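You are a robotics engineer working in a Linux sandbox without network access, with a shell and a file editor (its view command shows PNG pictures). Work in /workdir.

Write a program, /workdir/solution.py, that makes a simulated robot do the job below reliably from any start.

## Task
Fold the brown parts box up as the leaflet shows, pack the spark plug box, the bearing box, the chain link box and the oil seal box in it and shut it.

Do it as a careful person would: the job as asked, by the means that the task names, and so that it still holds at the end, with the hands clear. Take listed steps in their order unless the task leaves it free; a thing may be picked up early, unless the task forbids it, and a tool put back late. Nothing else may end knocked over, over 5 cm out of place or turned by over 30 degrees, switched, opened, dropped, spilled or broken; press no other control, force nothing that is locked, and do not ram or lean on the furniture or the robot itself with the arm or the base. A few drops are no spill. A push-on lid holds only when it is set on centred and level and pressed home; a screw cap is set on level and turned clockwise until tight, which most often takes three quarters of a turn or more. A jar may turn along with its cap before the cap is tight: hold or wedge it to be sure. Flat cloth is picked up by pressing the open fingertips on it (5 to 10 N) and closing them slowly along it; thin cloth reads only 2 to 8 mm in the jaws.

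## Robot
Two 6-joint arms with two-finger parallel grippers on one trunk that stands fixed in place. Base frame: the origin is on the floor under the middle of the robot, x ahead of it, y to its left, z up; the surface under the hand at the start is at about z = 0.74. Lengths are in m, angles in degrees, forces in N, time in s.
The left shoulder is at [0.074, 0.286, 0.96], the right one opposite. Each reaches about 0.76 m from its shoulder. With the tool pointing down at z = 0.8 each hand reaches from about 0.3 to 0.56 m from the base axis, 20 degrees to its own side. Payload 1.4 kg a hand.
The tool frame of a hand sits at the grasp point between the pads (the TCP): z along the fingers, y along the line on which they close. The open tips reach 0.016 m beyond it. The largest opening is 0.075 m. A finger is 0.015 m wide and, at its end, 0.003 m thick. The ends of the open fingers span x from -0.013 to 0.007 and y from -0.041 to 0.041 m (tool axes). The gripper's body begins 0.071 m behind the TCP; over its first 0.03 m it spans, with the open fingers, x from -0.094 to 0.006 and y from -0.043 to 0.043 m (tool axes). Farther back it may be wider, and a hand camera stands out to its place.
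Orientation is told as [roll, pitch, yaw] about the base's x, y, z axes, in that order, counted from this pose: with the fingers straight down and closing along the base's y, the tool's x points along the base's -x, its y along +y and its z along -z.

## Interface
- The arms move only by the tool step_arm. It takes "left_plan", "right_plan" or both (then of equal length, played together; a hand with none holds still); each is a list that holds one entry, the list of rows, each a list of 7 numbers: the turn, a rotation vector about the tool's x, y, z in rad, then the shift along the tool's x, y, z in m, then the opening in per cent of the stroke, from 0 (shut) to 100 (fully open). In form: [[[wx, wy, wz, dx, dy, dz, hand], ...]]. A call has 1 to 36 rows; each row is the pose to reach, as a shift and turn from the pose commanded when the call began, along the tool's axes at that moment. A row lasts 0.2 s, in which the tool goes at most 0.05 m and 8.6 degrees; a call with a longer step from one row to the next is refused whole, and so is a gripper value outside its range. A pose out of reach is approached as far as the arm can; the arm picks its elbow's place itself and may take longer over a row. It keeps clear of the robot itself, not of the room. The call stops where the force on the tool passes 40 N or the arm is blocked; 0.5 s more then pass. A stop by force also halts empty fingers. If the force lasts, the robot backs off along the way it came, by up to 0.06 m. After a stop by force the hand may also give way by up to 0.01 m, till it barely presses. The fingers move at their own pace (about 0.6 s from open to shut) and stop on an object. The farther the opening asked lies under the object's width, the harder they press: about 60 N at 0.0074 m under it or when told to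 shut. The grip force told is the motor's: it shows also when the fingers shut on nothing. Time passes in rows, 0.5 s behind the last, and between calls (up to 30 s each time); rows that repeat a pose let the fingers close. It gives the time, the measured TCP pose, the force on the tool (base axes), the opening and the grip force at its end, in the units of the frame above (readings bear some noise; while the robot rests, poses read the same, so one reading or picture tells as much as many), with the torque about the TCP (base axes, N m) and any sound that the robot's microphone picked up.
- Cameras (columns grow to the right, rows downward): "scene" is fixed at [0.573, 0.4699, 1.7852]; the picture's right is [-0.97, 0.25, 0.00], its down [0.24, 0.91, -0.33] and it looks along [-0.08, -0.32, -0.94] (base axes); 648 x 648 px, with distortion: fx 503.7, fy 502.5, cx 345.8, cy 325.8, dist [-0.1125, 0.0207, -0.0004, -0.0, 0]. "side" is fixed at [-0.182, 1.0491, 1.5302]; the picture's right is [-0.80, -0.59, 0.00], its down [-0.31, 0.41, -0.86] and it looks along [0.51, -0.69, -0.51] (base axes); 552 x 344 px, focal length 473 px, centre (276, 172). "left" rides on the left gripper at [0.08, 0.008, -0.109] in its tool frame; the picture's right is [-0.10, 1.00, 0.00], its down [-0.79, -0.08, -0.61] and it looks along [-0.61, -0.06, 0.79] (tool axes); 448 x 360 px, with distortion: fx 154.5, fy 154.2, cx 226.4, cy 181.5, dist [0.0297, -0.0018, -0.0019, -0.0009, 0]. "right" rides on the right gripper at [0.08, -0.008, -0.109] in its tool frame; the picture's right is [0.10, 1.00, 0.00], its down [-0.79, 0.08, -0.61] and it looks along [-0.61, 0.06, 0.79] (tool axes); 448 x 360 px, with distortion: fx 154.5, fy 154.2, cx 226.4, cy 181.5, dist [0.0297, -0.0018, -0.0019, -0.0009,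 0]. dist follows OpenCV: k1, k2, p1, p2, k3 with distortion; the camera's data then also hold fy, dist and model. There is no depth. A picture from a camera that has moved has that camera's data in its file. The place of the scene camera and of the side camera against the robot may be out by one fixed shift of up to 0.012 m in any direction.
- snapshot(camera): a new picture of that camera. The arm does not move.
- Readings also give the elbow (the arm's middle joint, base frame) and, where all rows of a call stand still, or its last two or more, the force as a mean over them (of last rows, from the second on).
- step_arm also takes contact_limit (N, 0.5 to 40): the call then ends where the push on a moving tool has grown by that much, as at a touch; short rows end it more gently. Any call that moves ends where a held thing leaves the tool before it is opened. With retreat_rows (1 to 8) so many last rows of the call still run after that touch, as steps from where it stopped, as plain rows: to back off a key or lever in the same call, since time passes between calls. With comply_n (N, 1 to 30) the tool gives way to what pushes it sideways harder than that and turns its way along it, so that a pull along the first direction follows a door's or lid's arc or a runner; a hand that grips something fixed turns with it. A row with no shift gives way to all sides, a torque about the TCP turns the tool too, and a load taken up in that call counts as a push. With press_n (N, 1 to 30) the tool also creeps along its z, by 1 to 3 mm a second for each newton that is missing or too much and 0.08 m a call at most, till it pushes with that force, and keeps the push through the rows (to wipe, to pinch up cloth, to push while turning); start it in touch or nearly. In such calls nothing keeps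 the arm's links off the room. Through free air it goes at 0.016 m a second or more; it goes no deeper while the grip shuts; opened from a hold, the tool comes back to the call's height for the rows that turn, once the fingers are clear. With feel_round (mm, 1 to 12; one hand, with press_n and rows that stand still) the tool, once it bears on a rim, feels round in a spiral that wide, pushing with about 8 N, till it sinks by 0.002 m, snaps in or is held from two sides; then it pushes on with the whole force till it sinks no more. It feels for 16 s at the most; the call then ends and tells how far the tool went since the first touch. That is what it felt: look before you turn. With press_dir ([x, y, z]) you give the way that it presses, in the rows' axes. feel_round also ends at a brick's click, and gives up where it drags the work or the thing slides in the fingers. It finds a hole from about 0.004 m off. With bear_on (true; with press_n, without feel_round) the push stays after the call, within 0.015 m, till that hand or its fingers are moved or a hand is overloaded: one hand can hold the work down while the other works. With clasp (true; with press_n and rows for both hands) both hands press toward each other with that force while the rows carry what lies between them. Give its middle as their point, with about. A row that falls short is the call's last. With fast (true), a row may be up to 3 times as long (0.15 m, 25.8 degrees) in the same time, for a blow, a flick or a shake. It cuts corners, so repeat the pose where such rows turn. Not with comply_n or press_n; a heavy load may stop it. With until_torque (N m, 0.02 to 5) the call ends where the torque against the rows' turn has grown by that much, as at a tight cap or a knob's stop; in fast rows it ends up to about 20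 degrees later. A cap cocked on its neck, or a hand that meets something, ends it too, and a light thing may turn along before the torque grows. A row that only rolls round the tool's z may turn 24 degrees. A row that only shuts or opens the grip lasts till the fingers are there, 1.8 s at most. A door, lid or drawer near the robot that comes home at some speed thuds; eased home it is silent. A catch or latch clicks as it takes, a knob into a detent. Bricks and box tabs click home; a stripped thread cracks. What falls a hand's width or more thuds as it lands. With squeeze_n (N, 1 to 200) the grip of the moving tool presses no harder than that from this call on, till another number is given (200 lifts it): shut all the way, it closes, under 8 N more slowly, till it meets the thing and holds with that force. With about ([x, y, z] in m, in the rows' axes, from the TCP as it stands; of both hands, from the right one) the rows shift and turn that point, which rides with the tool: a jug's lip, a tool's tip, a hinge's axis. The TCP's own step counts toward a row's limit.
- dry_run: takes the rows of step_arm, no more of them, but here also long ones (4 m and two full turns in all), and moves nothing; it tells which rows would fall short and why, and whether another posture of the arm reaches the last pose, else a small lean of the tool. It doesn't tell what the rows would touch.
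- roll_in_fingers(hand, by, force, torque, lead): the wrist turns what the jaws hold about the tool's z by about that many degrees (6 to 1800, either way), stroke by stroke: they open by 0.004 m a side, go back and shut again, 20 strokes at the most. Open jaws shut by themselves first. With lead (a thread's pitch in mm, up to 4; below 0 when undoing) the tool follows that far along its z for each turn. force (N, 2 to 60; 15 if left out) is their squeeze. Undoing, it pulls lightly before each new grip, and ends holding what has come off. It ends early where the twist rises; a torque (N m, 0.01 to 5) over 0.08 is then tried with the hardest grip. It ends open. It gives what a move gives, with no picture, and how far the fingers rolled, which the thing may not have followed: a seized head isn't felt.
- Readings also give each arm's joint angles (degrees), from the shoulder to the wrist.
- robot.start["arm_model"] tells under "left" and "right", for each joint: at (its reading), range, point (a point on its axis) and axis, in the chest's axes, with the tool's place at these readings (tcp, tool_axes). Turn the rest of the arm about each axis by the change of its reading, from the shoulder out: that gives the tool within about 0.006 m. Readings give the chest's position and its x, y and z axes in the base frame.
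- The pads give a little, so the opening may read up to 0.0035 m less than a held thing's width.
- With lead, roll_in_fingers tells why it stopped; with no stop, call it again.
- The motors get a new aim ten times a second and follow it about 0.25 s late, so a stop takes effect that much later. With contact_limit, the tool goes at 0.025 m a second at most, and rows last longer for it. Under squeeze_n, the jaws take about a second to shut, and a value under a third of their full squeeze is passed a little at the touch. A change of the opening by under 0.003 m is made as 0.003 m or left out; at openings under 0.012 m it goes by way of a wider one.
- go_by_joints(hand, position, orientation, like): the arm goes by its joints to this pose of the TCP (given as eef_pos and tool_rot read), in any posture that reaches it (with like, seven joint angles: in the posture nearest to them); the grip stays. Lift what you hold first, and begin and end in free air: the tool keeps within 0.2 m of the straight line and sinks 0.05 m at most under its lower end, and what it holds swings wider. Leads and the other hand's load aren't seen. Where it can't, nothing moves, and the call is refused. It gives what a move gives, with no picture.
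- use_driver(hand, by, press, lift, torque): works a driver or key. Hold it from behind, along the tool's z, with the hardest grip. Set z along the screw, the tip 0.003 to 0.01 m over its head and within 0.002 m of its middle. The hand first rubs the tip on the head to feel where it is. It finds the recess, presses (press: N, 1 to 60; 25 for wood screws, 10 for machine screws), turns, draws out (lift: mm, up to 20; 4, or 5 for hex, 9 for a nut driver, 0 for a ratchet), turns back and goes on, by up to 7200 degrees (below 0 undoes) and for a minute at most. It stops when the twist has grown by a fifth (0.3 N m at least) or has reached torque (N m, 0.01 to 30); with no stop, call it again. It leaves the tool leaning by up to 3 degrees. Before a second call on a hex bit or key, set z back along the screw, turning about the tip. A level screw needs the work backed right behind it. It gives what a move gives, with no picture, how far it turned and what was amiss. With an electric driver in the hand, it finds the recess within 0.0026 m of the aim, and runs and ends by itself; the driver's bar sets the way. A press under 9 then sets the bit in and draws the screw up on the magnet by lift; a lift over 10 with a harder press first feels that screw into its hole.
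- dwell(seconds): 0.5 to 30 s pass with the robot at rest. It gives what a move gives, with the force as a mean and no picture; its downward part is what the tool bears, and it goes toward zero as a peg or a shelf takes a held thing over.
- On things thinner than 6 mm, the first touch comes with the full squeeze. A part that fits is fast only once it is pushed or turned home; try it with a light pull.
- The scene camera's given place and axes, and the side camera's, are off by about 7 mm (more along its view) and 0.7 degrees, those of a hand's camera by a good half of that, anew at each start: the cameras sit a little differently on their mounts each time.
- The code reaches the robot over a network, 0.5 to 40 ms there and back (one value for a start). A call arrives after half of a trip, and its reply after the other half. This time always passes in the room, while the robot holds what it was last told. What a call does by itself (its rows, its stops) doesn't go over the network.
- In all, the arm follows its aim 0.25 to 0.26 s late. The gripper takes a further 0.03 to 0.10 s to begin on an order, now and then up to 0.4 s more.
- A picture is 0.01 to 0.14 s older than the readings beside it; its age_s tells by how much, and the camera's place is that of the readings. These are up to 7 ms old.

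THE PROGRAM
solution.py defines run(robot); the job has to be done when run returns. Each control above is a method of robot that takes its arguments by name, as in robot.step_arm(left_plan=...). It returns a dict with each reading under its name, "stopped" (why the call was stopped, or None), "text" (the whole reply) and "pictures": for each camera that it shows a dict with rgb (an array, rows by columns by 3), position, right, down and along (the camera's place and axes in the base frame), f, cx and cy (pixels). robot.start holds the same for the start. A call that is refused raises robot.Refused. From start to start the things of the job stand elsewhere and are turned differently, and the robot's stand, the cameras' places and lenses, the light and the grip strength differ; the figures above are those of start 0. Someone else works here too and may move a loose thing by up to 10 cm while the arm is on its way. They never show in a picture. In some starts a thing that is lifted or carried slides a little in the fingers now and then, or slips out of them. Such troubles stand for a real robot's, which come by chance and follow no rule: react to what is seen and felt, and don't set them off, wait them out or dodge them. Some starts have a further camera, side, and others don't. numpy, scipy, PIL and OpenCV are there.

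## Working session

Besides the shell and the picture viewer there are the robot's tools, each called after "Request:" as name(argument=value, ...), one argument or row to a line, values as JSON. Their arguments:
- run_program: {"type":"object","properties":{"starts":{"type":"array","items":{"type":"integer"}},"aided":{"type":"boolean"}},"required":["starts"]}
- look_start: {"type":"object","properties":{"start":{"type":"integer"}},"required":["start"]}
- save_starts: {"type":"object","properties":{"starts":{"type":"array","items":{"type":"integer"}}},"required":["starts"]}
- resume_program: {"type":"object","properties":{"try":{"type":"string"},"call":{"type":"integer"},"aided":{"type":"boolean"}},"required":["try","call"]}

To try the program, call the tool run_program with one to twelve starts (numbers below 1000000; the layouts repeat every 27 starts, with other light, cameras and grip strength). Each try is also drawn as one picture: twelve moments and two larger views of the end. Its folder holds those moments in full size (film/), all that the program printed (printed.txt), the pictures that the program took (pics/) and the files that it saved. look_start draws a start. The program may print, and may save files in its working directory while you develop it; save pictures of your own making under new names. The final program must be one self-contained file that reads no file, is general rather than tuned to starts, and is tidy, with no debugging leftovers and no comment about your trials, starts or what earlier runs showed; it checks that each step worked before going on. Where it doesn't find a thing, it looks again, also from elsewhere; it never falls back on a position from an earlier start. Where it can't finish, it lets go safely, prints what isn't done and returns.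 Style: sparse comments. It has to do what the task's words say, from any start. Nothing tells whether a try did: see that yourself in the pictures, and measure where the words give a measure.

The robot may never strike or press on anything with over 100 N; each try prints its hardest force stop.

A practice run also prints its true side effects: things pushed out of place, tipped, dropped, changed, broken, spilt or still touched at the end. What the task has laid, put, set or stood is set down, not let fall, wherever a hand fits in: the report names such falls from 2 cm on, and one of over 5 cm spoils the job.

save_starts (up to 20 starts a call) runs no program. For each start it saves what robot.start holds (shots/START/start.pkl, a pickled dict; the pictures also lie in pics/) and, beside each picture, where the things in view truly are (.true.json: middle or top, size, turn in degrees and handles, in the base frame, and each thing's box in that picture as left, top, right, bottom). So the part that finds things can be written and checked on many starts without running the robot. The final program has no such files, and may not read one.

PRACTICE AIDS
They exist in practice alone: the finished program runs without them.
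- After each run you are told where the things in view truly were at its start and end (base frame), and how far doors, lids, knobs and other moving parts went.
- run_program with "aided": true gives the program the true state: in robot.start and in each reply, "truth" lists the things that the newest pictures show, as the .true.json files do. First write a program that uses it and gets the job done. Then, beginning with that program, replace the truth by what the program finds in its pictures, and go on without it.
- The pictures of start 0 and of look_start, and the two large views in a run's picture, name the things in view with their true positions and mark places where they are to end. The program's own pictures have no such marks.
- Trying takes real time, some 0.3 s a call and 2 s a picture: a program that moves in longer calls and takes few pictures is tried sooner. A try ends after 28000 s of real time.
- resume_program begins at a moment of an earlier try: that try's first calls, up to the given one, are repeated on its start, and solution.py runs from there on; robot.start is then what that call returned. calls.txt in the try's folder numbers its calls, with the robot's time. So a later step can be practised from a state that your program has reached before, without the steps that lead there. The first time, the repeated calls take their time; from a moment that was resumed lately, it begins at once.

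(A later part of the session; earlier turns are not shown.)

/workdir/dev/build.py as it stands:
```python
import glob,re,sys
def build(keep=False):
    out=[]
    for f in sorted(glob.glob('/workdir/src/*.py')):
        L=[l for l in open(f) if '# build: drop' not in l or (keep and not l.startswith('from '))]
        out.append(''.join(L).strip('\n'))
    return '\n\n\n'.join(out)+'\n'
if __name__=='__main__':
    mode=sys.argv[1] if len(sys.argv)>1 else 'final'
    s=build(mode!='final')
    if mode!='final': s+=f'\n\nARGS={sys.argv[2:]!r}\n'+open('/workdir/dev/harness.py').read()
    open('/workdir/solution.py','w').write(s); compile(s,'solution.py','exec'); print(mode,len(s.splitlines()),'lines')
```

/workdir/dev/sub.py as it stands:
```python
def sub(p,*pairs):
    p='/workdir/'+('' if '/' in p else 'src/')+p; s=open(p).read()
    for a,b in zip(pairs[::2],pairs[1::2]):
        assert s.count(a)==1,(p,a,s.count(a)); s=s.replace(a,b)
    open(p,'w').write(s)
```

```bash
cd /workdir; cat src/i_shut.py src/j_run.py dev/harness.py; cat dev/ll dev/lc dev/ls_
```

```text
from h_fold import *  # build: drop

SLOTS = {"bearing box": (-55, 22), "spark plug box": (-35, -32), "chain link box": (8, 41), "oil seal box": (50, -19)}
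LID_STATES = [{"back": 88, "lid": 90, "flap": 88}, {"back": 48, "lid": 45, "flap": 55}, {"back": 25, "lid": 0, "flap": 55}]


def footprint(T, size):
    return apply(T, corners((-size[0] / 2, -size[1] / 2, 0), (size[0] / 2, size[1] / 2, 0)))


class Packer(Folder):
    def grasp_for(self, T, size):
        """The tool's axes in an item's frame that the arm reaches best, both there and in the box."""
        arm, options = self.arms[RIGHT], []
        for turn in range(0, 360, 90 if size[1] - size[0] < 1 else 180):
            for lean in (20, 10, 0):
                R = rot(Z, turn - 90) @ hand(RIGHT, lean, 0, 90)
                _, miss, off = arm.solve(apply(T, 5 * Z), T[:3, :3] @ R)
                options.append((3 * miss + off + abs(lean - 18) * 0.15, R, lean))
        return min(options, key=lambda option: option[0])[1:]

    def pack(self, name):
        s, arm = RIGHT, self.arms[RIGHT]
        self.place("pack")
        self.park(LEFT)
        if name not in self.items:
            raise Failed(f"the {name} isn't seen")
        for _ in range(4):
            T, size = self.items[name]
            R, lean = self.grasp_for(T, size)
            self.travel(s, Way(apply(T, 65 * Z), T[:3, :3] @ R, opening=min(STROKE, size[0] + 24)))
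            self.items[name] = find_item(self.picture(s), name, self.floor, T[:3, 3])
            if not self.items[name]:
                del self.items[name]
                raise Failed(f"the {name} isn't where it was")
            if norm(self.items[name][0][:3, 3] - T[:3, 3]) < 15:
                break
        T, size = self.items.pop(name)
        R, lean = self.grasp_for(T, size)
        self.source = grip = Way(apply(T, 5 * Z), T[:3, :3] @ R, speed=60)
        self.go(s, grip.moved(30 * Z), grip)
        grip.opening = 0
        self.go(s, *[grip] * 6, squeeze_n=12)
        if abs(arm.width - size[0] + 1) > 5:
            raise Failed(f"the {name} isn't in the fingers")

        def slot(up=0):
            return self.way((*SLOTS[name], THICK + 5 + up), hand(s, lean, 0, 90))

        arm.load = size[1] / 2 + 5
        self.go(s, grip.moved(90 * Z))
        self.travel(s, slot(95))
        self.stay(s)
        if abs(arm.width - size[0] + 1) > 5:
            arm.load = 0
            raise Failed(f"the {name} has left the fingers")
        self.set_down(slot())
        self.items[name] = find_item(self.picture(s), name, self.floor, slot().point)
        self.note_packed()

    def set_down(self, way):
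        arm = self.arms[RIGHT]

        def at(up, **options):
            return Way(way.point + up * Z, way.R, **options)

        self.go(RIGHT, at(85), at(17), at(0, speed=40), at(0, push=-3 * Z))
        arm.load = 0
        self.go(RIGHT, *[at(0, opening=arm.width + 9)] * 3, at(80, speed=100))
        self.go(RIGHT, at(80, opening=STROKE), squeeze_n=200)

    def note_packed(self):
        """Counts the items as packed that lie in the box, clear of where the wings and the flap come down."""
        for name, item in list(self.items.items()):
            if item:
                x, y, _ = apply(inv(self.B), footprint(*item)).T
                if np.abs(x).max() < 87 and -54 < y.min() and y.max() < 68:
                    self.packed.add(name)
            if not item or name in self.packed:
                del self.items[name]

    def follow(self, side, at, legs, force, most):
        """Pushes along legs of angles, each time as much harder as the tip had lagged behind."""
        for leg in legs:
            self.go(side, *[at(a, force) for a in leg])
            way = at(leg[-1], 1)
            force = np.clip(force + 0.8 * self.arms[side].lacking(way, way.push), 0.1, most)

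    def hoist(self):
        """Swings the lid up by its flap, so that it stays off the table for a finger to get under it."""
        self.place("hoist", "wing")
        s, R, outward = LEAD, hand(LEAD, 52, 15), LEAD * self.B[:3, 0]

        def at(a, force=0, gap=0):
            return self.pushing({"back": a}, "flap", s * 58, 280, R, force, gap, 90)

        self.park(HELP)
        self.travel(s, at(self.angles["back"], gap=12).moved(45 * outward + 15 * Z))
        self.stay(s)
        first = self.angles["back"]
        self.go(s, at(first, gap=12).moved(45 * outward), at(first, gap=8), at(first), *[at(a, 1.5) for a in np.linspace(first + 5, 60, 7)])
        self.go(s, *map(at, (50, 40, 30, 19)), at(19, gap=12), at(19, gap=12).moved(45 * outward))
        self.look(s, expect={"back": 12})
        if self.angles["back"] < 7:
            raise Failed("the lid stays on the table")

    def crease(self, name):
        """One hand presses the lid flat while the other bends the flap or a wing over."""
        s = LEAD if name == "flap" else name[1]
        if name == "flap":
            x, y, legs = s * 58, 294, [(40, 50, 60), (70, 80, 90), (100,), (108, 108)]
        else:
            x, y, legs = s * 124, 205, [(40, 50, 60), (70, 85, 100), (115, 130, 145), (160, 170, 176)]

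        def at(a, force):
            R = hand(s, between(a, (30, 120), (42, 25)), 20)
            if name == "flap":
                R = hand(s, between(a, (30, 90), (55, 45)), between(a, (0, 60), (22, 12)))
            return self.pushing({"back": 0, "lid": 0, name: a}, name, x, y, R, force)

        def press(a, up=0, force=0):
            return self.way(on_card({"back": a}, "lid", 0, 170, -THICK - up), hand(-s, 28, 22), opening=0, push=-force * Z, speed=80)

        if self.angles["back"] < 7:
            self.hoist()
        self.place(*(("flap",) if name == "flap" else ()), "wing", "hoist")
        outward = s * self.B[:3, 0]
        self.travel(s, at(0, 0).moved(max(38, 112 - abs(x)) * outward + 20 * Z))
        self.travel(-s, press(self.angles["back"], 45))
        self.stay(s)
        first = self.angles["back"]
        self.move({s: [at(0, 0).moved(30 * outward + 6 * Z), at(0, 0).moved(Z)], -s: [press(first, 25), press(first, 10)]})
        self.go(-s, *map(press, np.linspace(first, 0, 5)), press(0, force=18))
        self.follow(s, at, legs, 5, 10 if name == "flap" else 14)
        most = legs[-1][-1]
        if name != "flap":
            self.go(s, *[at(most, 14)] * 2)
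        ways = [at(a, 0) for a in range(most - 15, int(0.55 * most - 25), -15)]
        self.go(s, *ways, ways[-1].moved(40 * outward + 30 * Z))
        self.go(-s, press(0), press(0, 70))
        self.look(s, expect={name: 0.59 * most - 9, "back": 3})

    def ajar(self):
        return 180 - self.angles["back"] - self.angles["lid"]

    def on_lid(self, ajar, force, along=0, reach=45, gap=0, speed=60):
        way = self.pushing({"back": 87, "lid": 93 - ajar}, "lid", LEAD * 25, 122.7 + reach, hand(LEAD, 38), force, gap, speed)
        way.push = way.push + along * self.B[:3, 1]
        return way

    def bring_over(self):
        """Swings the lid over until its wings are in, while the other hand holds the box down by a wall."""
        s, wall, Rw = LEAD, vec(HELP * 87, -45, 52), hand(HELP, 55, 10)

        def at(a, force, gap=0):
            R, back = hand(s, between(a, (90, 152, 175), (55, 38, 15)), between(a, (10, 80), (15, 0))), min(a - bent, 90)
            return self.pushing({"back": back, "lid": a - back}, "lid", s * between(a, (80, 120), (78, 35)), 207.7, R, force, gap, 80)

        if self.angles["back"] < 7:
            self.hoist()
        self.place("shut", slack=4)
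        bent, outward = max(0, self.angles["lid"]), s * self.B[:3, 0]
        self.travel(s, at(180 - self.ajar(), 0, 4 + bent / 4).moved(45 * outward + 15 * Z))
        self.travel(HELP, self.way(wall + (HELP * 10, 0, 30), Rw, opening=0))
        self.stay(s)
        first = 180 - self.ajar()
        self.go(HELP, self.way(wall + 3 * Z, Rw, speed=60), self.way(wall, Rw, push=-22 * Z))
        behind = at(first, 0, 4 + bent / 4)
        self.go(s, behind.moved(40 * outward), behind, *[at(a, between(a, (80, 100), (1.5, 2.5))) for a in np.arange(first, 135, 10)])
        self.follow(s, at, [(138, 145), (152,)], 3, 8)
        self.go(s, *[self.on_lid(30, 150 / r, 80 / r, r) for r in (75, 60, 45)], self.on_lid(30, 3.5))
        self.go(HELP, self.way(wall, Rw), self.way(wall + (HELP * 45, -15, 20), Rw))
        self.look(*BOTH, expect={"back": 90, "lid": 58})
        if not 15 < self.ajar() < 45:
            raise Failed("the wings haven't gone in")

    def tuck(self):
        """Carries the flap's edge in over the front wall with a finger, and lowers the lid onto it."""
        R, ajar, inside = hand(HELP, 35, 20, 90), self.ajar(), -55 + 2 * self.attempt

        def edge(a, force=0, off=0):
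            _, y, z = on_card({"back": 87, "lid": 93 - ajar, "flap": a}, "flap", 0, 301)
            return self.way((0, min(y - off, inside), max(z - 6, 62)), R, push=(0, force, -0.2 * force), speed=60)

        def holding(z, force):
            return self.way((0, inside, z), R, push=force * Y, speed=40)

        bends = np.linspace(self.angles["flap"], ajar + 78, 5)
        self.travel(HELP, edge(bends[0], off=24))
        self.move({LEAD: [self.on_lid(30, 3.5 + 0.6 * k, -0.4 * k) for k in range(5)], HELP: [edge(a, 1.2 * k) for k, a in enumerate(bends)]})
        self.note("flap in")  # build: drop
        force = 4.5
        for ajar, press, z in ((28, 6, 66), (25, 8, 61)):
            self.move({LEAD: [self.on_lid(ajar, press, -2, speed=20)], HELP: [holding(z, force)]})
            force = np.clip(force + 0.8 * self.arms[HELP].lacking(holding(z, 0), self.B[:3, 1]), 2, 10)
        self.note("held")  # build: drop
        self.move({LEAD: [self.on_lid(a, press, -2, speed=20) for a, press in ((25, 8), (19, 14), (13, 17))],
                   HELP: [holding(z, force) for z in (61, 59, 58)]})
        self.note("down")  # build: drop
        self.move({LEAD: [self.on_lid(13, 12)] * 3, HELP: [self.way(p, R) for p in ((0, inside - 4, 62), (0, -80, 68), (HELP * 10, -85, 105))]})

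    def shut(self):
        if self.ajar() > 20:
            self.bring_over()
            self.tuck()
        else:
            self.travel(LEAD, self.on_lid(self.ajar(), 0, gap=40))
            self.stay(LEAD)
        self.note("alone")  # build: drop
        self.go(LEAD, *[self.on_lid(a, force, reach=reach, speed=30) for a, force, reach in ((10, 12, 45), (2, 18, 45), (2, 18, 45))])
        self.note("pressed")  # build: drop
        self.go(LEAD, *[self.on_lid(2, 0, gap=gap) for gap in (0, 15, 70)])
        self.park(*BOTH)
        self.inspect(*LID_STATES)
        if self.ajar() > 6:
            raise Failed("the lid has sprung up")
from i_shut import *  # build: drop

SIDE_NAMES = {LEFT: "left", RIGHT: "right"}


class Job(Packer):
    sighted = calibrated = seated = raised = False

    def first_sight(self):
        self.park(*BOTH)
        picture = self.picture()
        self.find_blank(picture)
        self.fit_scene(picture, self.B)
        self.calibrate(VIEWS[:3])
        self.sighted = True

    def prepare(self):
        self.place("side", "front ear", "front", slack=6)
        self.calibrate(VIEWS)
        self.calibrated = True

    def steps(self):
        """Each step of the job: its name, whether it is done, how it may leave the hinges if it fails, and how it is done."""
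        def bend(what, name, least, action):
            side = "" if name in SWING else SIDE_NAMES[name[1]] + " "
            return f"fold the {side}{what}", self.angles[name] > least, [now(name)], action, name

        def now(*names):
            return {name: self.angles[name] for name in names}

        return [("find the blank", self.sighted, [{}], self.first_sight),
                ("lay the blank ready", self.calibrated, [{}], self.prepare),
                *[bend("side", ("side", s), 72, self.fold_side) for s in (LEAD, HELP)],
                *[bend("front ear", ("front ear", s), 74, self.fold_ear) for s in BOTH],
                ("lock the front wall", self.clicks > 1, [now("front", "inner"), {"front": 52, "inner": 52}], self.roll_front),
                ("press the front wall home", self.seated, [{}], self.seat_front),
                *[bend("back ear", ("back ear", s), 74, self.fold_ear) for s in BOTH],
                ("raise the back wall", self.raised, [now("back")], self.raise_back),
                *[(f"pack the {name}", name in self.packed, [{}], self.pack, name) for name in SLOTS],
                bend("lid's flap", "flap", 40, self.crease),
                *[bend("wing", ("wing", s), 82, self.crease) for s in (LEAD, HELP)],
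                ("shut the lid", self.ajar() <= 6, LID_STATES, self.shut)]

    def inspect(self, *guesses):
        """Looks at the box with the arms out of the way, and then with each hand from above."""
        pictures = self.locate([self.picture()], *guesses)
        for s in BOTH:
            way = self.way((s * 55, 0, 150), hand(s, 8, 5, 80), opening=STROKE)
            q, miss, _ = self.arms[s].solve(way.point, way.R)
            if self.sighted and miss < 3 and self.room(self.arms[s].bulk(q, STROKE)) > 20:
                self.travel(s, way)
                pictures.append(self.picture(s))
                self.park(s)
        return self.locate(pictures, *guesses)

    def withdraw(self, side):
        """Puts back what the hand carries, lets go and draws back."""
        arm = self.arms[side]
        if arm.load:
            self.travel(side, self.source.moved(90 * Z))
            self.set_down(self.source)
        arm.load = 0
        way = Way(arm.tip(), arm.now[:3, :3], speed=80)
        if way.point[2] < TABLE + 160:
            way.opening = arm.width + 14 if arm.width > arm.opening + 1.5 else None
            self.go(side, way, way, way.backed(45), way.backed(45).moved(45 * Z))
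        self.go(side, Way(arm.tip(), arm.now[:3, :3]), squeeze_n=200)

    def clear_hands(self):
        for action, side in itertools.product((self.withdraw, self.park), (RIGHT, LEFT)):
            with suppress(Failed):
                action(side)

    def recover(self, guesses):
        for _ in range(3):
            self.clear_hands()
            with suppress(Failed):
                for s in BOTH:
                    self.jump(s, self.arms[s].goal)
                self.survey(self.inspect(*guesses)[0])
                return self.note_packed()

    def work(self):
        """Does the first step that isn't done until all are; gives the names of those left undone."""
        tries = Counter()
        while True:
            left = [step for step in self.steps() if not step[1]]
            if self.ajar() <= 6:
                return []
            if tries[left[0][0]] == 4:
                return [step[0] for step in left]
            name, _, guesses, action, *arguments = left[0]
            self.attempt = tries[name]
            tries[name] += 1
            self.begin(name)  # build: drop
            try:
                action(*arguments)
            except Failed as trouble:
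                print(f"{name}: {trouble}")
                self.recover(guesses)


def run(robot):
    job = Job(robot)
    undone = job.work()
    job.clear_hands()
    if undone:
        print("Not done:", "; ".join(undone))
import sys,pickle,builtins,os,glob,time,traceback
np.set_printoptions(precision=1,suppress=True,linewidth=200)
NAMES={'inner wall':'inner','wall top':'top','front wall':'front','back wall':'back','lid':'lid','lid flap':'flap'}
for _s,_n in ((LEFT,'left'),(RIGHT,'right')):
    NAMES.update({_n+' side':('side',_s),_n+' front ear':('front ear',_s),_n+' back ear':('back ear',_s),_n+' lid wing':('wing',_s)})
def short(k): return k if isinstance(k,str) else 'LR'[k[1]>0]+''.join(w[0] for w in k[0].split())
def log(*a):
    with open('log.txt','a') as f: builtins.print(*a,file=f)
def print(*a): log('!!',*a); builtins.print(*a)
class Stop(Exception): pass
class Dev(Job):
    def __init__(s,robot):
        s.n=0; s.clock=0; s.true={}; s.fresh=set(); s.TB=None; s.pics=[]; s.titems={}; s.step=''; s.peak=0
        s.eat(robot.start.get('truth')); super().__init__(robot)
    def eat(s,truth):
        for t in truth or []:
            if 'now' in t: k=NAMES[t['name'][16:]]; s.true[k]=t['now']; s.fresh.add(k)
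            if t['name']=='brown parts box': s.TB=flat_pose(*1000*vec(*t['centre'][:2]),t['yaw'],1000*t['centre'][2]-1.5)
            if t['name'] in ITEMS: s.titems[t['name']]=flat_pose(*1000*vec(*t['centre'][:2]),t['yaw'],1000*t['foot_top_z'][0])
    def call(s,c,**k):
        s.n+=1; r=super().call(c,**k); s.clock=r.get('clock',s.clock)
        if c=='snapshot': s.eat(r.get('truth'))
        if c=='step_arm':
            with open('joints.pkl','ab') as f: pickle.dump((s.n,s.step,sys._getframe(2).f_code.co_name,{j:(a.q,a.goal,a.aim,a.drag,a.push,a.force,a.reading,a.torque,r["text"]) for j,a in s.arms.items() if a.name+'_plan' in k}),f)
            x=[l for l in r['text'].split('\n') if not l.startswith(('left_','right_','clock','chest','left joints','right joints','stops so far'))]
            if x: log('   #',s.n,x,[a.force.round() for a in s.arms.values()])
            F=max(norm(a.force) for a in s.arms.values())
            if 'trace' in ARGS: log('     ',s.n,*[f'{a.name[0]} goal{apply(inv(s.B)@a.jacobian(a.goal)[0],TIP)} tip{s.here(k)} F{(a.force@s.B[:3,:3]).round()} w{a.width:.1f} dq{a.q-a.goal} aim{a.aim-a.goal}' for k,a in s.arms.items() if a.name+'_plan' in s.last])
        return r
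    def picture(s,side=None,data=None):
        p=super().picture(side,data)
        s.pics.append(dict(n=s.n,side=side,data={**p.data,'rgb':cv2.imencode('.png',p.data['rgb'])[1]},T=p.T,slack=p.slack,pivot=p.pivot,mask=cv2.imencode('.png',(p.robot/8).clip(0,255).astype('u1'))[1],
                           step=s.step,true=dict(s.true),TB=s.TB,titems=dict(s.titems),B=getattr(s,'B',None),angles=dict(s.angles)))
        p.rec=s.pics[-1]; return p
    def state(s):
        o=f'box({s.B[0,3]:.0f},{s.B[1,3]:.0f},{yaw_of(s.B):.0f})'
        if s.TB is not None: D=inv(s.TB)@s.B; o+=f' err({D[0,3]:.0f},{D[1,3]:.0f},{yaw_of(D):.1f})'
        for k,a in s.angles.items():
            t=s.true.get(k) if k in s.fresh else None
            if k=='inner' and t is not None: t=(t+s.true.get('top',t))/2
            if (k not in s.fixed and (abs(a)>2.5 or abs(t or 0)>2.5)) or (k in s.fixed and t is not None and abs(t-a)>3): o+=f' {short(k)}={a:.0f}'+(f'/{t:.0f}' if t is not None else '')
        s.fresh=set(); return o
    def locate(s,pictures,*expect):
        who=[f.function for f in __import__('inspect').stack()[1:4] if f.function not in('look','locate')][0]
        try: return super().locate(pictures,*expect)
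        finally:
            for p in pictures: p.rec.update(fitB=s.B,fitA=dict(s.angles),fitT=p.T,expect=expect[0])
            log(f' {s.n} {who}',s.state(),'m',*merits(pictures,s.B,s.angles).round().astype(int),*[p.change[3:].round().astype(int) for p in pictures[1:]])
    def note(s,tag,cams=('left','right')):
        if 'notes' not in ARGS or s.TB is None: return
        for c in (*cams,*(('scene',) if 'shut' in s.step else ())): s.picture(dict(left=LEFT,right=RIGHT,scene=None)[c])
        log(f' {s.n} <{tag}>',*[f'{short(k)}={s.true[k]:.0f}' for k in s.fresh if abs(s.true[k])>2 and (abs(s.true[k]-90)>3 or k in('back','lid','flap'))],'B',*(apply(inv(s.B),s.TB[:3,3])[:2].round()),round(yaw_of(inv(s.B)@s.TB),1),*[f'{a.name[0]}{s.here(k).round()}F{(a.force@s.B[:3,:3]).round()}' for k,a in s.arms.items() if a.tip()[2]<900]); s.fresh=set()
    def calibrate(s,v):
        try: super().calibrate(v)
        finally: log('  calib',*[f'{a.offset} {a.shift.round()}' for a in s.arms.values()],s.state(),'items',len(s.items))
    def sight(s,side):
        p=super().sight(side)
        if not p: log('   no sight',s.n,side)
        return p
    def better_place(s,*a):
        t=time.process_time(); r=super().better_place(*a)
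        if r is not None: log('   place',r,f'{time.process_time()-t:.1f}s')
        return r
    def route(s,side,way):
        r=super().route(side,way)
        if s.least>6: log('   route short',s.n,side,round(s.least))
        return r
    def plan(s,side,ways):
        a=s.arms[side]; q=a.goal; E=[]
        for w in ways: q,m,e=a.solve(w.point,w.R,w.tip,q); E.append(round(e))
        if max(E)>8: log('   lean off',s.n,a.name,max(E))
        return super().plan(side,ways)
    def go(s,side,*ways,**o):
        fn=[a[6:] for a in ARGS if a.startswith('split=')]
        if fn and sys._getframe(1).f_code.co_name in fn and len(ways)>3:
            for w in ways: super().go(side,w,**o); s.note('leg',('right' if side>0 else 'left',))
        else: super().go(side,*ways,**o)
    def play(s,plans,**o):
        s.last=[s.arms[k].name+'_plan' for k in plans]
        n=max(map(len,plans.values())); Q=lambda k,i: plans[k][min(i,len(plans[k])-1)][0] if k in plans else s.arms[k].q
        I=range(0,n,2); g=[gap(s.arms[-1].bulk(Q(-1,i)),s.arms[1].bulk(Q(1,i))) for i in I]
        if min(g)<20: log(f'   gap {min(g):.0f} call {s.n+1}')
        for k in plans:
            S=np.vstack([np.delete(s.arms[k].bulk(r[0]),2*len(FINGER)+len(HAND),0)[2*len(FINGER):] for r in plans[k][::3]]); c=(s.clearance(S[:,:3])-S[:,3]).min()
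            if c<3: log(f'   near things {c:.0f} call {s.n+1}')
        super().play(plans,**o)
    def note_packed(s):
        for n,i in s.items.items():
            if i and n in s.titems and s.TB is not None:
                D=inv(s.B)@i[0]; E=inv(s.TB)@s.titems[n]
                if norm(D[:2,3])<130: log('   item',n,D[:3,3].round(),round(wrap(yaw_of(D),180)),'true',E[:3,3].round(),round(wrap(yaw_of(E),180)))
            if not i: log('   item unseen',n)
        super().note_packed()
    def recover(s,h):
        if 'once' in ARGS: s.note('failed',('left','right','scene')); raise Stop
        super().recover(h)
    def spoil(s,what,arg=None):
        for a in ARGS:
            if a.startswith('spoil='+what) and a[6+len(what):] in str(arg) and a not in s.__dict__.setdefault('spoilt',[]): s.spoilt.append(a); raise Failed('spoilt on purpose')
    def begin(s,name):
        s.step=name; log(f'{s.n} t={s.clock:.0f} cpu={time.process_time()-T0:.0f} {name.upper()}')
        pickle.dump({k:(v if k!='arms' else {j:a.__dict__ for j,a in v.items()}) for k,v in s.__dict__.items() if k not in('robot','pics','source')},open(f'ck_{s.n}.pkl','wb'))
        s.cnt=getattr(s,'cnt',0)+1
        if any(a.startswith('stop=') and a[5:] in name or a==f'steps={s.cnt-1}' for a in ARGS): raise Stop
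T0=time.process_time()
def run(robot):
    global T0; T0=time.process_time()
    ck=[a[3:] for a in ARGS if a.startswith('ck=')]
    if ck:
        job=Dev.__new__(Dev); d=pickle.load(open(f'/workdir/runs/{ck[0]}.pkl','rb')); d['angles'].pop('top',0); job.__dict__.update(d); job.robot=robot; job.cnt=0; job.__dict__.setdefault('casts',{}); job.pics=[]; job.arms={}
        for j,a in d['arms'].items(): job.arms[j]=Arm.__new__(Arm); job.arms[j].__dict__.update(a)
    else: job=Dev(robot)
    try:
        undone=job.work(); job.clear_hands(); log('END',job.n,f't={job.clock:.0f}','undone',undone[:1])
    except Stop: pass
    except Exception: log(traceback.format_exc()); raise
    finally: pickle.dump(job.pics,open('pics.pkl','wb'))
#!/bin/bash
n=$(ls -d /workdir/runs/* | tail -1 | xargs basename | cut -d_ -f1)
for d in /workdir/runs/${n}_*; do echo "== $(basename $d)"; cat $d/log.txt 2>/dev/null | ${1:-cat}; done
#!/bin/bash
# lc RUNDIR from to : compact log between call numbers
awk -v a=$2 -v b=$3 '{n=$1; if($1=="#")n=$2; if(n ~ /^[0-9]+$/)c=n+0; if(c>=a&&c<=b)print}' /workdir/runs/$1/log.txt | sed -E 's/ m [-0-9].*//; s/array//g; s/; the commanded pose is now the measured one//; s/ \(the readings are from after the stop\)//; s/stopped in //; s/the force on the tool passed its limit/F/; s/ +/ /g' | grep -v '^!!.*arm stopped' | cut -c1-${4:-170}
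#!/bin/bash
# ls_ from : the newest runs' logs from a call on, without the wall angles
n=$(ls -d /workdir/runs/* | tail -1 | xargs basename | cut -d_ -f1)
for d in /workdir/runs/${n}_*; do echo "== $(basename $d)"; /workdir/dev/lc $(basename $d) $1 ${2:-9999} 220 | sed -E 's/ (Lbe|Rbe|front|inner|Ls|Rs|Lfe|Rfe|top|Lw|Rw)=[-0-9/]+//g'; done
```

```bash
cd /workdir; PYTHONPATH=dev python - <<'E'
from sub import sub
sub('i_shut.py', "((10, 12, 45), (2, 18, 45), (2, 18, 45))", "((10, 12, 45), (3, 16, 45), (3, 16, 45))")
E
python dev/build.py dev
```

```text
dev 1940 lines
```

Request:
run_program(
  starts=[5,26,7,9,23,2],
  aided=true,
)

```text
start 5: the program ran to its end; ended at 868 s after 478 calls; force stops 0; side effects: none; picture: runs/078_start5/film.png
truly, at the start (base frame, m): brown parts box middle [0.436, 0.222, 0.741], turned -100.0 degrees; spark plug box middle [0.445, -0.021, 0.76], turned -131.0 degrees; brown parts box inside top [0.438, 0.221, 0.743], turned -100.0 degrees; bearing box middle [0.389, -0.086, 0.758], turned -131.0 degrees; chain link box middle [0.533, -0.097, 0.758], turned -131.0 degrees; oil seal box middle [0.477, -0.161, 0.757], turned -131.0 degrees; order board middle [0.459, -0.093, 0.744], turned -131.0 degrees; brown parts box right front ear middle [0.319, 0.118, 0.741], turned to -0.0 degrees (shut 90.0, open 0.0); brown parts box wall top middle [0.312, 0.243, 0.741], turned to -0.0 degrees (shut 90.0, open 0.0); brown parts box front wall middle [0.34, 0.238, 0.741], turned to -0.0 degrees (shut 90.0, open 0.0); brown parts box inner wall middle [0.284, 0.248, 0.741], turned to -0.0 degrees (shut 90.0, open 0.0); brown parts box right side middle [0.415, 0.101, 0.741], turned to 0.0 degrees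 (shut 90.0, open 0.0); brown parts box right back ear middle [0.511, 0.085, 0.741], turned to 0.0 degrees (shut 90.0, open 0.0); brown parts box left front ear middle [0.36, 0.358, 0.741], turned to -0.0 degrees (shut 90.0, open 0.0); brown parts box back wall middle [0.532, 0.205, 0.741], turned to -0.0 degrees (shut 90.0, open 0.0); brown parts box left side middle [0.456, 0.342, 0.741], turned to 0.0 degrees (shut 90.0, open 0.0)
truly, at the end (base frame, m): brown parts box middle [0.348, 0.153, 0.741], turned -82.0 degrees; spark plug box middle [0.312, 0.178, 0.754], turned 7.0 degrees; brown parts box inside top [0.349, 0.153, 0.743], turned -82.0 degrees; bearing box middle [0.362, 0.213, 0.752], turned -171.0 degrees; chain link box middle [0.388, 0.148, 0.752], turned 9.0 degrees; oil seal box middle [0.336, 0.101, 0.751], turned 9.0 degrees; brown parts box left side middle [0.334, 0.248, 0.767], turned to 90.4 degrees (shut 90.0, open 0.0); brown parts box left lid wing middle [0.339, 0.243, 0.771], turned to 95.4 degrees (shut 90.0, open 0.0); brown parts box left front ear middle [0.27, 0.209, 0.767], turned to 89.6 degrees (shut 90.0, open 0.0); brown parts box wall top middle [0.28, 0.143, 0.793], turned to 87.5 degrees (shut 90.0, open 0.0); brown parts box left back ear middle [0.406, 0.23, 0.767], turned to 89.5 degrees (shut 90.0, open 0.0); brown parts box lid middle [0.355, 0.154, 0.79], turned to 94.5 degrees (shut 90.0, open 0.0); brown parts box inner wall middle [0.284, 0.143, 0.768], turned to 91.6 degrees (shut 90.0, open 0.0); brown parts box front wall middle [0.277, 0.142, 0.767], turned to 89.4 degrees (shut 90.0, open 0.0); brown parts box lid flap middle [0.288, 0.144, 0.766], turned to 85.3 degrees (shut 90.0, open 0.0); brown parts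 box back wall middle [0.42, 0.163, 0.767], turned to 87.7 degrees (shut 90.0, open 0.0)
truly, parts that move: brown parts box right front ear turns from 90 (shut) to 0 (open) degrees: -0 at the start, -78.1 to 159.4 on the way, 89.6 at the end; brown parts box wall top turns from 90 (shut) to 0 (open) degrees: -0 at the start, -0 to 97.9 on the way, 87.5 at the end; brown parts box front wall turns from 90 (shut) to 0 (open) degrees: -0 at the start, -0 to 90.5 on the way, 89.4 at the end; brown parts box inner wall turns from 90 (shut) to 0 (open) degrees: -0 at the start, -0 to 108.7 on the way, 91.6 at the end; brown parts box right side turns from 90 (shut) to 0 (open) degrees: 0 at the start, 0 to 161 on the way, 91.5 at the end; brown parts box right back ear turns from 90 (shut) to 0 (open) degrees: 0 at the start, -78 to 162.2 on the way, 89.5 at the end; brown parts box left front ear turns from 90 (shut) to 0 (open) degrees: -0 at the start, -78 to 155.8 on the way, 89.6 at the end; brown parts box back wall turns from 90 (shut) to 0 (open) degrees: -0 at the start, -1.1 to 90.5 on the way, 87.7 at the end
fold the lid's flap: the arm stopped: stopped in row 15 (left hand): the arm was blocked; the commanded pose is now the measured one
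shut the lid: the arm stopped: stopped in row 14 (left hand): the arm was blocked; the commanded pose is now the measured one

start 26: the program ran to its end; ended at 790 s after 441 calls; force stops 1, the hardest at 40 N; side effects: none; picture: runs/078_start26/film.png
truly, at the start (base frame, m): brown parts box middle [0.444, 0.197, 0.741], turned -102.0 degrees; spark plug box middle [0.507, -0.187, 0.76], turned 25.0 degrees; brown parts box inside top [0.446, 0.197, 0.743], turned -102.0 degrees; bearing box middle [0.584, -0.151, 0.758], turned 25.0 degrees; chain link box middle [0.459, -0.081, 0.758], turned 25.0 degrees; oil seal box middle [0.536, -0.046, 0.757], turned 25.0 degrees; brown parts box front wall middle [0.349, 0.218, 0.741], turned to -0.0 degrees (shut 90.0, open 0.0); brown parts box wall top middle [0.321, 0.224, 0.741], turned to -0.0 degrees (shut 90.0, open 0.0); brown parts box inner wall middle [0.293, 0.23, 0.741], turned to -0.0 degrees (shut 90.0, open 0.0); brown parts box right front ear middle [0.323, 0.099, 0.741], turned to -0.0 degrees (shut 90.0, open 0.0); brown parts box right side middle [0.418, 0.078, 0.741], turned to 0.0 degrees (shut 90.0, open 0.0); brown parts box left front ear middle [0.375, 0.337, 0.741], turned to -0.0 degrees (shut 90.0, open 0.0); brown parts box left side middle [0.47, 0.317, 0.741], turned to 0.0 degrees (shut 90.0, open 0.0); brown parts box back wall middle [0.539, 0.177, 0.741], turned to -0.0 degrees (shut 90.0, open 0.0); brown parts box right back ear middle [0.513, 0.058, 0.741], turned to 0.0 degrees (shut 90.0, open 0.0); brown parts box left back ear middle [0.565, 0.296, 0.741], turned to 0.0 degrees (shut 90.0, open 0.0)
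truly, at the end (base frame, m): brown parts box middle [0.323, 0.015, 0.743], turned -95.0 degrees; spark plug box middle [0.293, 0.052, 0.755], turned 175.0 degrees; brown parts box inside top [0.324, 0.014, 0.745], turned -95.0 degrees; bearing box middle [0.346, 0.067, 0.753], turned 175.0 degrees; chain link box middle [0.457, -0.134, 0.758], turned 37.0 degrees; oil seal box middle [0.52, -0.081, 0.757], turned 35.0 degrees; brown parts box left side middle [0.331, 0.111, 0.767], turned to 90.9 degrees (shut 90.0, open 0.0); brown parts box left front ear middle [0.26, 0.087, 0.767], turned to 89.6 degrees (shut 90.0, open 0.0); brown parts box right side middle [0.314, -0.081, 0.771], turned to 90.0 degrees (shut 90.0, open 0.0); brown parts box right front ear middle [0.249, -0.046, 0.77], turned to 89.6 degrees (shut 90.0, open 0.0); brown parts box left back ear middle [0.396, 0.076, 0.767], turned to 90.0 degrees (shut 90.0, open 0.0); brown parts box wall top middle [0.254, 0.021, 0.795], turned to 81.7 degrees (shut 90.0, open 0.0); brown parts box right back ear middle [0.386, -0.059, 0.77], turned to 86.2 degrees (shut 90.0, open 0.0); brown parts box inner wall middle [0.258, 0.021, 0.77], turned to 97.4 degrees (shut 90.0, open 0.0); brown parts box front wall middle [0.251, 0.021, 0.769], turned to 89.5 degrees (shut 90.0, open 0.0); brown parts box right lid wing middle [0.497, -0.112, 0.787], turned to -0.5 degrees (shut 90.0, open 0.0)
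truly, parts that move: brown parts box front wall turns from 90 (shut) to 0 (open) degrees: -0 at the start, -0 to 90.6 on the way, 89.5 at the end; brown parts box wall top turns from 90 (shut) to 0 (open) degrees: -0 at the start, -0 to 98 on the way, 81.7 at the end; brown parts box inner wall turns from 90 (shut) to 0 (open) degrees: -0 at the start, -0 to 109.9 on the way, 97.4 at the end; brown parts box right front ear turns from 90 (shut) to 0 (open) degrees: -0 at the start, -76 to 162.3 on the way, 89.6 at the end; brown parts box right side turns from 90 (shut) to 0 (open) degrees: 0 at the start, 0 to 160.3 on the way, 90 at the end; brown parts box left front ear turns from 90 (shut) to 0 (open) degrees: -0 at the start, -78.9 to 155 on the way, 89.6 at the end; brown parts box left side turns from 90 (shut) to 0 (open) degrees: 0 at the start, 0 to 161.2 on the way, 90.9 at the end; brown parts box back wall turns from 90 (shut) to 0 (open) degrees: -0 at the start, -1 to 90.5 on the way, 21.2 at the end
raise the back wall: the arm stopped: stopped in row 6 (left hand): the force on the tool passed its limit at 40 N (the readings are from after the stop); the commanded pose is now the measured one
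pack the spark plug box: the small box has slipped out
pack the chain link box: the chain link box isn't in the fingers
pack the chain link box: the chain link box isn't in the fingers
pack the chain link box: the chain link box isn't in the fingers
pack the chain link box: the chain link box isn't in the fingers

start 7: the program ran to its end; ended at 738 s after 438 calls; force stops 0; side effects: none; picture: runs/078_start7/film.png
truly, at the start (base frame, m): brown parts box middle [0.458, 0.233, 0.741], turned -99.0 degrees; spark plug box middle [0.491, -0.19, 0.76], turned 76.0 degrees; brown parts box inside top [0.46, 0.233, 0.743], turned -99.0 degrees; bearing box middle [0.511, -0.108, 0.758], turned 76.0 degrees; chain link box middle [0.378, -0.162, 0.758], turned 76.0 degrees; oil seal box middle [0.399, -0.08, 0.757], turned 76.0 degrees; brown parts box right front ear middle [0.343, 0.127, 0.741], turned to -0.0 degrees (shut 90.0, open 0.0); brown parts box right side middle [0.44, 0.112, 0.741], turned to 0.0 degrees (shut 90.0, open 0.0); brown parts box front wall middle [0.362, 0.248, 0.741], turned to -0.0 degrees (shut 90.0, open 0.0); brown parts box wall top middle [0.333, 0.252, 0.741], turned to -0.0 degrees (shut 90.0, open 0.0); brown parts box inner wall middle [0.305, 0.256, 0.741], turned to -0.0 degrees (shut 90.0, open 0.0); order board middle [0.445, -0.133, 0.744], turned 76.0 degrees; brown parts box right back ear middle [0.535, 0.098, 0.741], turned to 0.0 degrees (shut 90.0, open 0.0); brown parts box back wall middle [0.554, 0.219, 0.741], turned to -0.0 degrees (shut 90.0, open 0.0); brown parts box left front ear middle [0.38, 0.368, 0.741], turned to -0.0 degrees (shut 90.0, open 0.0); brown parts box left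 side middle [0.476, 0.354, 0.741], turned to 0.0 degrees (shut 90.0, open 0.0)
truly, at the end (base frame, m): brown parts box middle [0.373, 0.095, 0.741], turned -90.0 degrees; spark plug box middle [0.342, 0.131, 0.754], turned -180.0 degrees; brown parts box inside top [0.375, 0.095, 0.743], turned -90.0 degrees; bearing box middle [0.393, 0.151, 0.752], turned 180.0 degrees; chain link box middle [0.413, 0.088, 0.752], turned -180.0 degrees; oil seal box middle [0.353, 0.046, 0.751], turned -180.0 degrees; brown parts box left front ear middle [0.305, 0.162, 0.767], turned to 89.6 degrees (shut 90.0, open 0.0); brown parts box left side middle [0.373, 0.192, 0.767], turned to 90.3 degrees (shut 90.0, open 0.0); brown parts box left lid wing middle [0.378, 0.186, 0.77], turned to 94.8 degrees (shut 90.0, open 0.0); brown parts box wall top middle [0.305, 0.095, 0.793], turned to 86.8 degrees (shut 90.0, open 0.0); brown parts box front wall middle [0.302, 0.095, 0.767], turned to 89.4 degrees (shut 90.0, open 0.0); brown parts box inner wall middle [0.309, 0.095, 0.768], turned to 92.3 degrees (shut 90.0, open 0.0); brown parts box lid flap middle [0.313, 0.095, 0.765], turned to 84.7 degrees (shut 90.0, open 0.0); brown parts box lid middle [0.38, 0.095, 0.789], turned to 95.1 degrees (shut 90.0, open 0.0); brown parts box left back ear middle [0.442, 0.163, 0.767], turned to 89.5 degrees (shut 90.0, open 0.0); order board middle [0.445, -0.133, 0.744], turned 76.0 degrees
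truly, parts that move: brown parts box right front ear turns from 90 (shut) to 0 (open) degrees: -0 at the start, -76.3 to 157.2 on the way, 89.6 at the end; brown parts box right side turns from 90 (shut) to 0 (open) degrees: 0 at the start, 0 to 160.4 on the way, 91.5 at the end; brown parts box front wall turns from 90 (shut) to 0 (open) degrees: -0 at the start, -0 to 90.6 on the way, 89.4 at the end; brown parts box wall top turns from 90 (shut) to 0 (open) degrees: -0 at the start, -0 to 97.7 on the way, 86.8 at the end; brown parts box inner wall turns from 90 (shut) to 0 (open) degrees: -0 at the start, -0 to 110.2 on the way, 92.3 at the end; brown parts box right back ear turns from 90 (shut) to 0 (open) degrees: 0 at the start, -76.3 to 156.3 on the way, 89.5 at the end; brown parts box back wall turns from 90 (shut) to 0 (open) degrees: -0 at the start, -1.2 to 90.5 on the way, 87.7 at the end; brown parts box left front ear turns from 90 (shut) to 0 (open) degrees: -0 at the start, -78.7 to 155.8 on the way, 89.6 at the end

start 9: the program ran to its end; ended at 797 s after 498 calls; force stops 0; side effects: none; picture: runs/078_start9/film.png
truly, at the start (base frame, m): brown parts box middle [0.494, 0.107, 0.741], turned 2.0 degrees; spark plug box middle [0.557, -0.187, 0.76], turned -159.0 degrees; brown parts box inside top [0.494, 0.109, 0.743], turned 2.0 degrees; bearing box middle [0.478, -0.217, 0.758], turned -159.0 degrees; chain link box middle [0.599, -0.295, 0.758], turned -159.0 degrees; oil seal box middle [0.519, -0.326, 0.757], turned -159.0 degrees; brown parts box left front ear middle [0.376, 0.004, 0.741], turned to -0.0 degrees (shut 90.0, open 0.0); brown parts box left side middle [0.372, 0.102, 0.741], turned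 to 0.0 degrees (shut 90.0, open 0.0); brown parts box left back ear middle [0.368, 0.198, 0.741], turned to 0.0 degrees (shut 90.0, open 0.0); brown parts box front wall middle [0.498, 0.01, 0.741], turned to -0.0 degrees (shut 90.0, open 0.0); brown parts box wall top middle [0.499, -0.019, 0.741], turned to -0.0 degrees (shut 90.0, open 0.0); brown parts box inner wall middle [0.5, -0.048, 0.741], turned to -0.0 degrees (shut 90.0, open 0.0); brown parts box back wall middle [0.49, 0.204, 0.741], turned to -0.0 degrees (shut 90.0, open 0.0); brown parts box left lid wing middle [0.374, 0.294, 0.741], turned to 0.0 degrees (shut 90.0, open 0.0); brown parts box lid middle [0.486, 0.296, 0.741], turned to 0.0 degrees (shut 90.0, open 0.0); brown parts box right front ear middle [0.62, 0.015, 0.741], turned to -0.0 degrees (shut 90.0, open 0.0)
truly, at the end (base frame, m): brown parts box middle [0.357, 0.01, 0.741], turned -80.0 degrees; spark plug box middle [0.322, 0.035, 0.754], turned 10.0 degrees; brown parts box inside top [0.359, 0.01, 0.743], turned -80.0 degrees; bearing box middle [0.368, 0.064, 0.752], turned -80.0 degrees; chain link box middle [0.403, 0.007, 0.752], turned 9.0 degrees; oil seal box middle [0.348, -0.043, 0.751], turned 9.0 degrees; brown parts box left side middle [0.34, 0.105, 0.767], turned to 90.2 degrees (shut 90.0, open 0.0); brown parts box left lid wing middle [0.346, 0.1, 0.77], turned to 94.3 degrees (shut 90.0, open 0.0); brown parts box right front ear middle [0.301, -0.068, 0.766], turned to 89.6 degrees (shut 90.0, open 0.0); brown parts box left front ear middle [0.278, 0.064, 0.767], turned to 89.6 degrees (shut 90.0, open 0.0); brown parts box right side middle [0.374, -0.085, 0.767], turned to 91.5 degrees (shut 90.0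, open 0.0); brown parts box right lid wing middle [0.378, -0.079, 0.77], turned to 94.7 degrees (shut 90.0, open 0.0); brown parts box left back ear middle [0.412, 0.089, 0.767], turned to 89.5 degrees (shut 90.0, open 0.0); order board middle [0.536, -0.257, 0.744], turned -159.0 degrees; brown parts box wall top middle [0.289, -0.003, 0.793], turned to 85.3 degrees (shut 90.0, open 0.0); brown parts box front wall middle [0.286, -0.003, 0.767], turned to 89.5 degrees (shut 90.0, open 0.0)
truly, parts that move: brown parts box left front ear turns from 90 (shut) to 0 (open) degrees: -0 at the start, -78.6 to 155.5 on the way, 89.6 at the end; brown parts box left side turns from 90 (shut) to 0 (open) degrees: 0 at the start, 0 to 161.1 on the way, 90.2 at the end; brown parts box left back ear turns from 90 (shut) to 0 (open) degrees: 0 at the start, -78.5 to 158 on the way, 89.5 at the end; brown parts box front wall turns from 90 (shut) to 0 (open) degrees: -0 at the start, -0 to 90.6 on the way, 89.5 at the end; brown parts box wall top turns from 90 (shut) to 0 (open) degrees: -0 at the start, -0 to 98 on the way, 85.3 at the end; brown parts box inner wall turns from 90 (shut) to 0 (open) degrees: -0 at the start, -0 to 109.8 on the way, 93.9 at the end; brown parts box back wall turns from 90 (shut) to 0 (open) degrees: -0 at the start, -1.2 to 90.5 on the way, 87.7 at the end; brown parts box left lid wing turns from 90 (shut) to 0 (open) degrees: 0 at the start, 0 to 172 on the way, 94.3 at the end

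start 23: the program ran to its end; ended at 794 s after 459 calls; force stops 0; side effects: none; picture: runs/078_start23/film.png
truly, at the start (base frame, m): brown parts box middle [0.458, 0.084, 0.741], turned -102.0 degrees; spark plug box middle [0.504, -0.324, 0.76], turned 45.0 degrees; brown parts box inside top [0.46, 0.084, 0.743], turned -102.0 degrees; bearing box middle [0.564, -0.264, 0.758], turned 45.0 degrees; chain link box middle [0.422, -0.242, 0.758], turned 45.0 degrees; oil seal box middle [0.482, -0.182, 0.757], turned 45.0 degrees; brown parts box right front ear middle [0.338, -0.015, 0.741], turned to -0.0 degrees (shut 90.0, open 0.0); brown parts box inner wall middle [0.307, 0.116, 0.741], turned to -0.0 degrees (shut 90.0, open 0.0); brown parts box wall top middle [0.335, 0.11, 0.741], turned to -0.0 degrees (shut 90.0, open 0.0); brown parts box front wall middle [0.363, 0.104, 0.741], turned to -0.0 degrees (shut 90.0, open 0.0); brown parts box right side middle [0.434, -0.035, 0.741], turned to 0.0 degrees (shut 90.0, open 0.0); brown parts box left front ear middle [0.388, 0.224, 0.741], turned to -0.0 degrees (shut 90.0, open 0.0); brown parts box right back ear middle [0.528, -0.055, 0.741], turned to 0.0 degrees (shut 90.0, open 0.0); brown parts box left side middle [0.483, 0.204, 0.741], turned to 0.0 degrees (shut 90.0, open 0.0); brown parts box back wall middle [0.554, 0.064, 0.741], turned to -0.0 degrees (shut 90.0, open 0.0); order board middle [0.495, -0.251, 0.744], turned 45.0 degrees
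truly, at the end (base frame, m): brown parts box middle [0.31, 0.115, 0.741], turned -62.0 degrees; spark plug box middle [0.271, 0.132, 0.754], turned -150.0 degrees; brown parts box inside top [0.311, 0.116, 0.743], turned -62.0 degrees; bearing box middle [0.306, 0.17, 0.752], turned 117.0 degrees; chain link box middle [0.355, 0.128, 0.752], turned -151.0 degrees; oil seal box middle [0.326, 0.061, 0.751], turned -151.0 degrees; brown parts box left side middle [0.265, 0.201, 0.767], turned to 89.6 degrees (shut 90.0, open 0.0); brown parts box left lid wing middle [0.272, 0.197, 0.77], turned to 94.6 degrees (shut 90.0, open 0.0); brown parts box left back ear middle [0.339, 0.208, 0.767], turned to 89.5 degrees (shut 90.0, open 0.0); brown parts box left front ear middle [0.218, 0.143, 0.767], turned to 89.6 degrees (shut 90.0, open 0.0); brown parts box lid middle [0.315, 0.118, 0.789], turned to 94.0 degrees (shut 90.0, open 0.0); brown parts box wall top middle [0.249, 0.084, 0.792], turned to 92.9 degrees (shut 90.0, open 0.0); brown parts box back wall middle [0.374, 0.149, 0.767], turned to 88.7 degrees (shut 90.0, open 0.0); brown parts box inner wall middle [0.253, 0.085, 0.767], turned to 86.3 degrees (shut 90.0, open 0.0); brown parts box lid flap middle [0.256, 0.087, 0.765], turned to 85.9 degrees (shut 90.0, open 0.0); brown parts box front wall middle [0.246, 0.082, 0.767], turned to 89.5 degrees (shut 90.0, open 0.0)
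truly, parts that move: brown parts box right front ear turns from 90 (shut) to 0 (open) degrees: -0 at the start, -78.2 to 156.1 on the way, 89.6 at the end; brown parts box inner wall turns from 90 (shut) to 0 (open) degrees: -0 at the start, -0 to 110.3 on the way, 86.3 at the end; brown parts box wall top turns from 90 (shut) to 0 (open) degrees: -0 at the start, -0 to 97.7 on the way, 92.9 at the end; brown parts box front wall turns from 90 (shut) to 0 (open) degrees: -0 at the start, -0 to 90.6 on the way, 89.5 at the end; brown parts box right side turns from 90 (shut) to 0 (open) degrees: 0 at the start, 0 to 161 on the way, 91.5 at the end; brown parts box left front ear turns from 90 (shut) to 0 (open) degrees: -0 at the start, -78.6 to 156.6 on the way, 89.6 at the end; brown parts box right back ear turns from 90 (shut) to 0 (open) degrees: 0 at the start, -78.2 to 155.4 on the way, 89.6 at the end; brown parts box left side turns from 90 (shut) to 0 (open) degrees: 0 at the start, 0 to 161.1 on the way, 89.6 at the end

start 2: the program ran to its end; ended at 790 s after 506 calls; force stops 0; side effects: none; picture: runs/078_start2/film.png
truly, at the start (base frame, m): brown parts box middle [0.522, 0.152, 0.741], turned 30.0 degrees; spark plug box middle [0.427, -0.219, 0.76], turned -25.0 degrees; brown parts box inside top [0.521, 0.153, 0.743], turned 30.0 degrees; bearing box middle [0.504, -0.255, 0.758], turned -25.0 degrees; chain link box middle [0.477, -0.114, 0.758], turned -25.0 degrees; oil seal box middle [0.554, -0.15, 0.757], turned -25.0 degrees; brown parts box left back ear middle [0.367, 0.174, 0.741], turned to 0.0 degrees (shut 90.0, open 0.0); brown parts box left side middle [0.416, 0.09, 0.741], turned to 0.0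 degrees (shut 90.0, open 0.0); order board middle [0.493, -0.185, 0.744], turned -25.0 degrees; brown parts box left lid wing middle [0.329, 0.262, 0.741], turned to 0.0 degrees (shut 90.0, open 0.0); brown parts box left front ear middle [0.465, 0.006, 0.741], turned to -0.0 degrees (shut 90.0, open 0.0); brown parts box back wall middle [0.473, 0.236, 0.741], turned to -0.0 degrees (shut 90.0, open 0.0); brown parts box lid middle [0.426, 0.315, 0.741], turned to 0.0 degrees (shut 90.0, open 0.0); brown parts box front wall middle [0.57, 0.068, 0.741], turned to -0.0 degrees (shut 90.0, open 0.0); brown parts box wall top middle [0.585, 0.043, 0.741], turned to -0.0 degrees (shut 90.0, open 0.0); brown parts box inner wall middle [0.599, 0.018, 0.741], turned to -0.0 degrees (shut 90.0, open 0.0)
truly, at the end (base frame, m): brown parts box middle [0.35, 0.056, 0.741], turned -81.0 degrees; spark plug box middle [0.316, 0.087, 0.754], turned 8.0 degrees; brown parts box inside top [0.352, 0.056, 0.743], turned -81.0 degrees; bearing box middle [0.362, 0.113, 0.752], turned 99.0 degrees; chain link box middle [0.392, 0.051, 0.752], turned 9.0 degrees; oil seal box middle [0.34, 0.001, 0.751], turned 8.0 degrees; brown parts box left side middle [0.336, 0.151, 0.767], turned to 90.6 degrees (shut 90.0, open 0.0); brown parts box left lid wing middle [0.341, 0.146, 0.773], turned to 95.0 degrees (shut 90.0, open 0.0); brown parts box left front ear middle [0.273, 0.112, 0.767], turned to 89.6 degrees (shut 90.0, open 0.0); brown parts box left back ear middle [0.408, 0.133, 0.767], turned to 89.5 degrees (shut 90.0, open 0.0); brown parts box wall top middle [0.283, 0.046, 0.793], turned to 88.6 degrees (shut 90.0, open 0.0); brown parts box lid middle [0.357, 0.057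, 0.793], turned to 92.3 degrees (shut 90.0, open 0.0); brown parts box lid flap middle [0.291, 0.047, 0.772], turned to 87.3 degrees (shut 90.0, open 0.0); brown parts box inner wall middle [0.286, 0.046, 0.768], turned to 90.6 degrees (shut 90.0, open 0.0); brown parts box front wall middle [0.279, 0.045, 0.767], turned to 89.4 degrees (shut 90.0, open 0.0); order board middle [0.493, -0.185, 0.744], turned -25.0 degrees
truly, parts that move: brown parts box left back ear turns from 90 (shut) to 0 (open) degrees: 0 at the start, -78.9 to 158.3 on the way, 89.5 at the end; brown parts box left side turns from 90 (shut) to 0 (open) degrees: 0 at the start, 0 to 161.4 on the way, 90.6 at the end; brown parts box left lid wing turns from 90 (shut) to 0 (open) degrees: 0 at the start, 0 to 172 on the way, 95 at the end; brown parts box left front ear turns from 90 (shut) to 0 (open) degrees: -0 at the start, -78.9 to 156.5 on the way, 89.6 at the end; brown parts box back wall turns from 90 (shut) to 0 (open) degrees: -0 at the start, -1.1 to 90.5 on the way, 87.5 at the end; brown parts box lid turns from 90 (shut) to 0 (open) degrees: 0 at the start, -0.2 to 92.4 on the way, 92.3 at the end; brown parts box front wall turns from 90 (shut) to 0 (open) degrees: -0 at the start, -0 to 90.6 on the way, 89.4 at the end; brown parts box wall top turns from 90 (shut) to 0 (open) degrees: -0 at the start, -0 to 98.1 on the way, 88.6 at the end
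```

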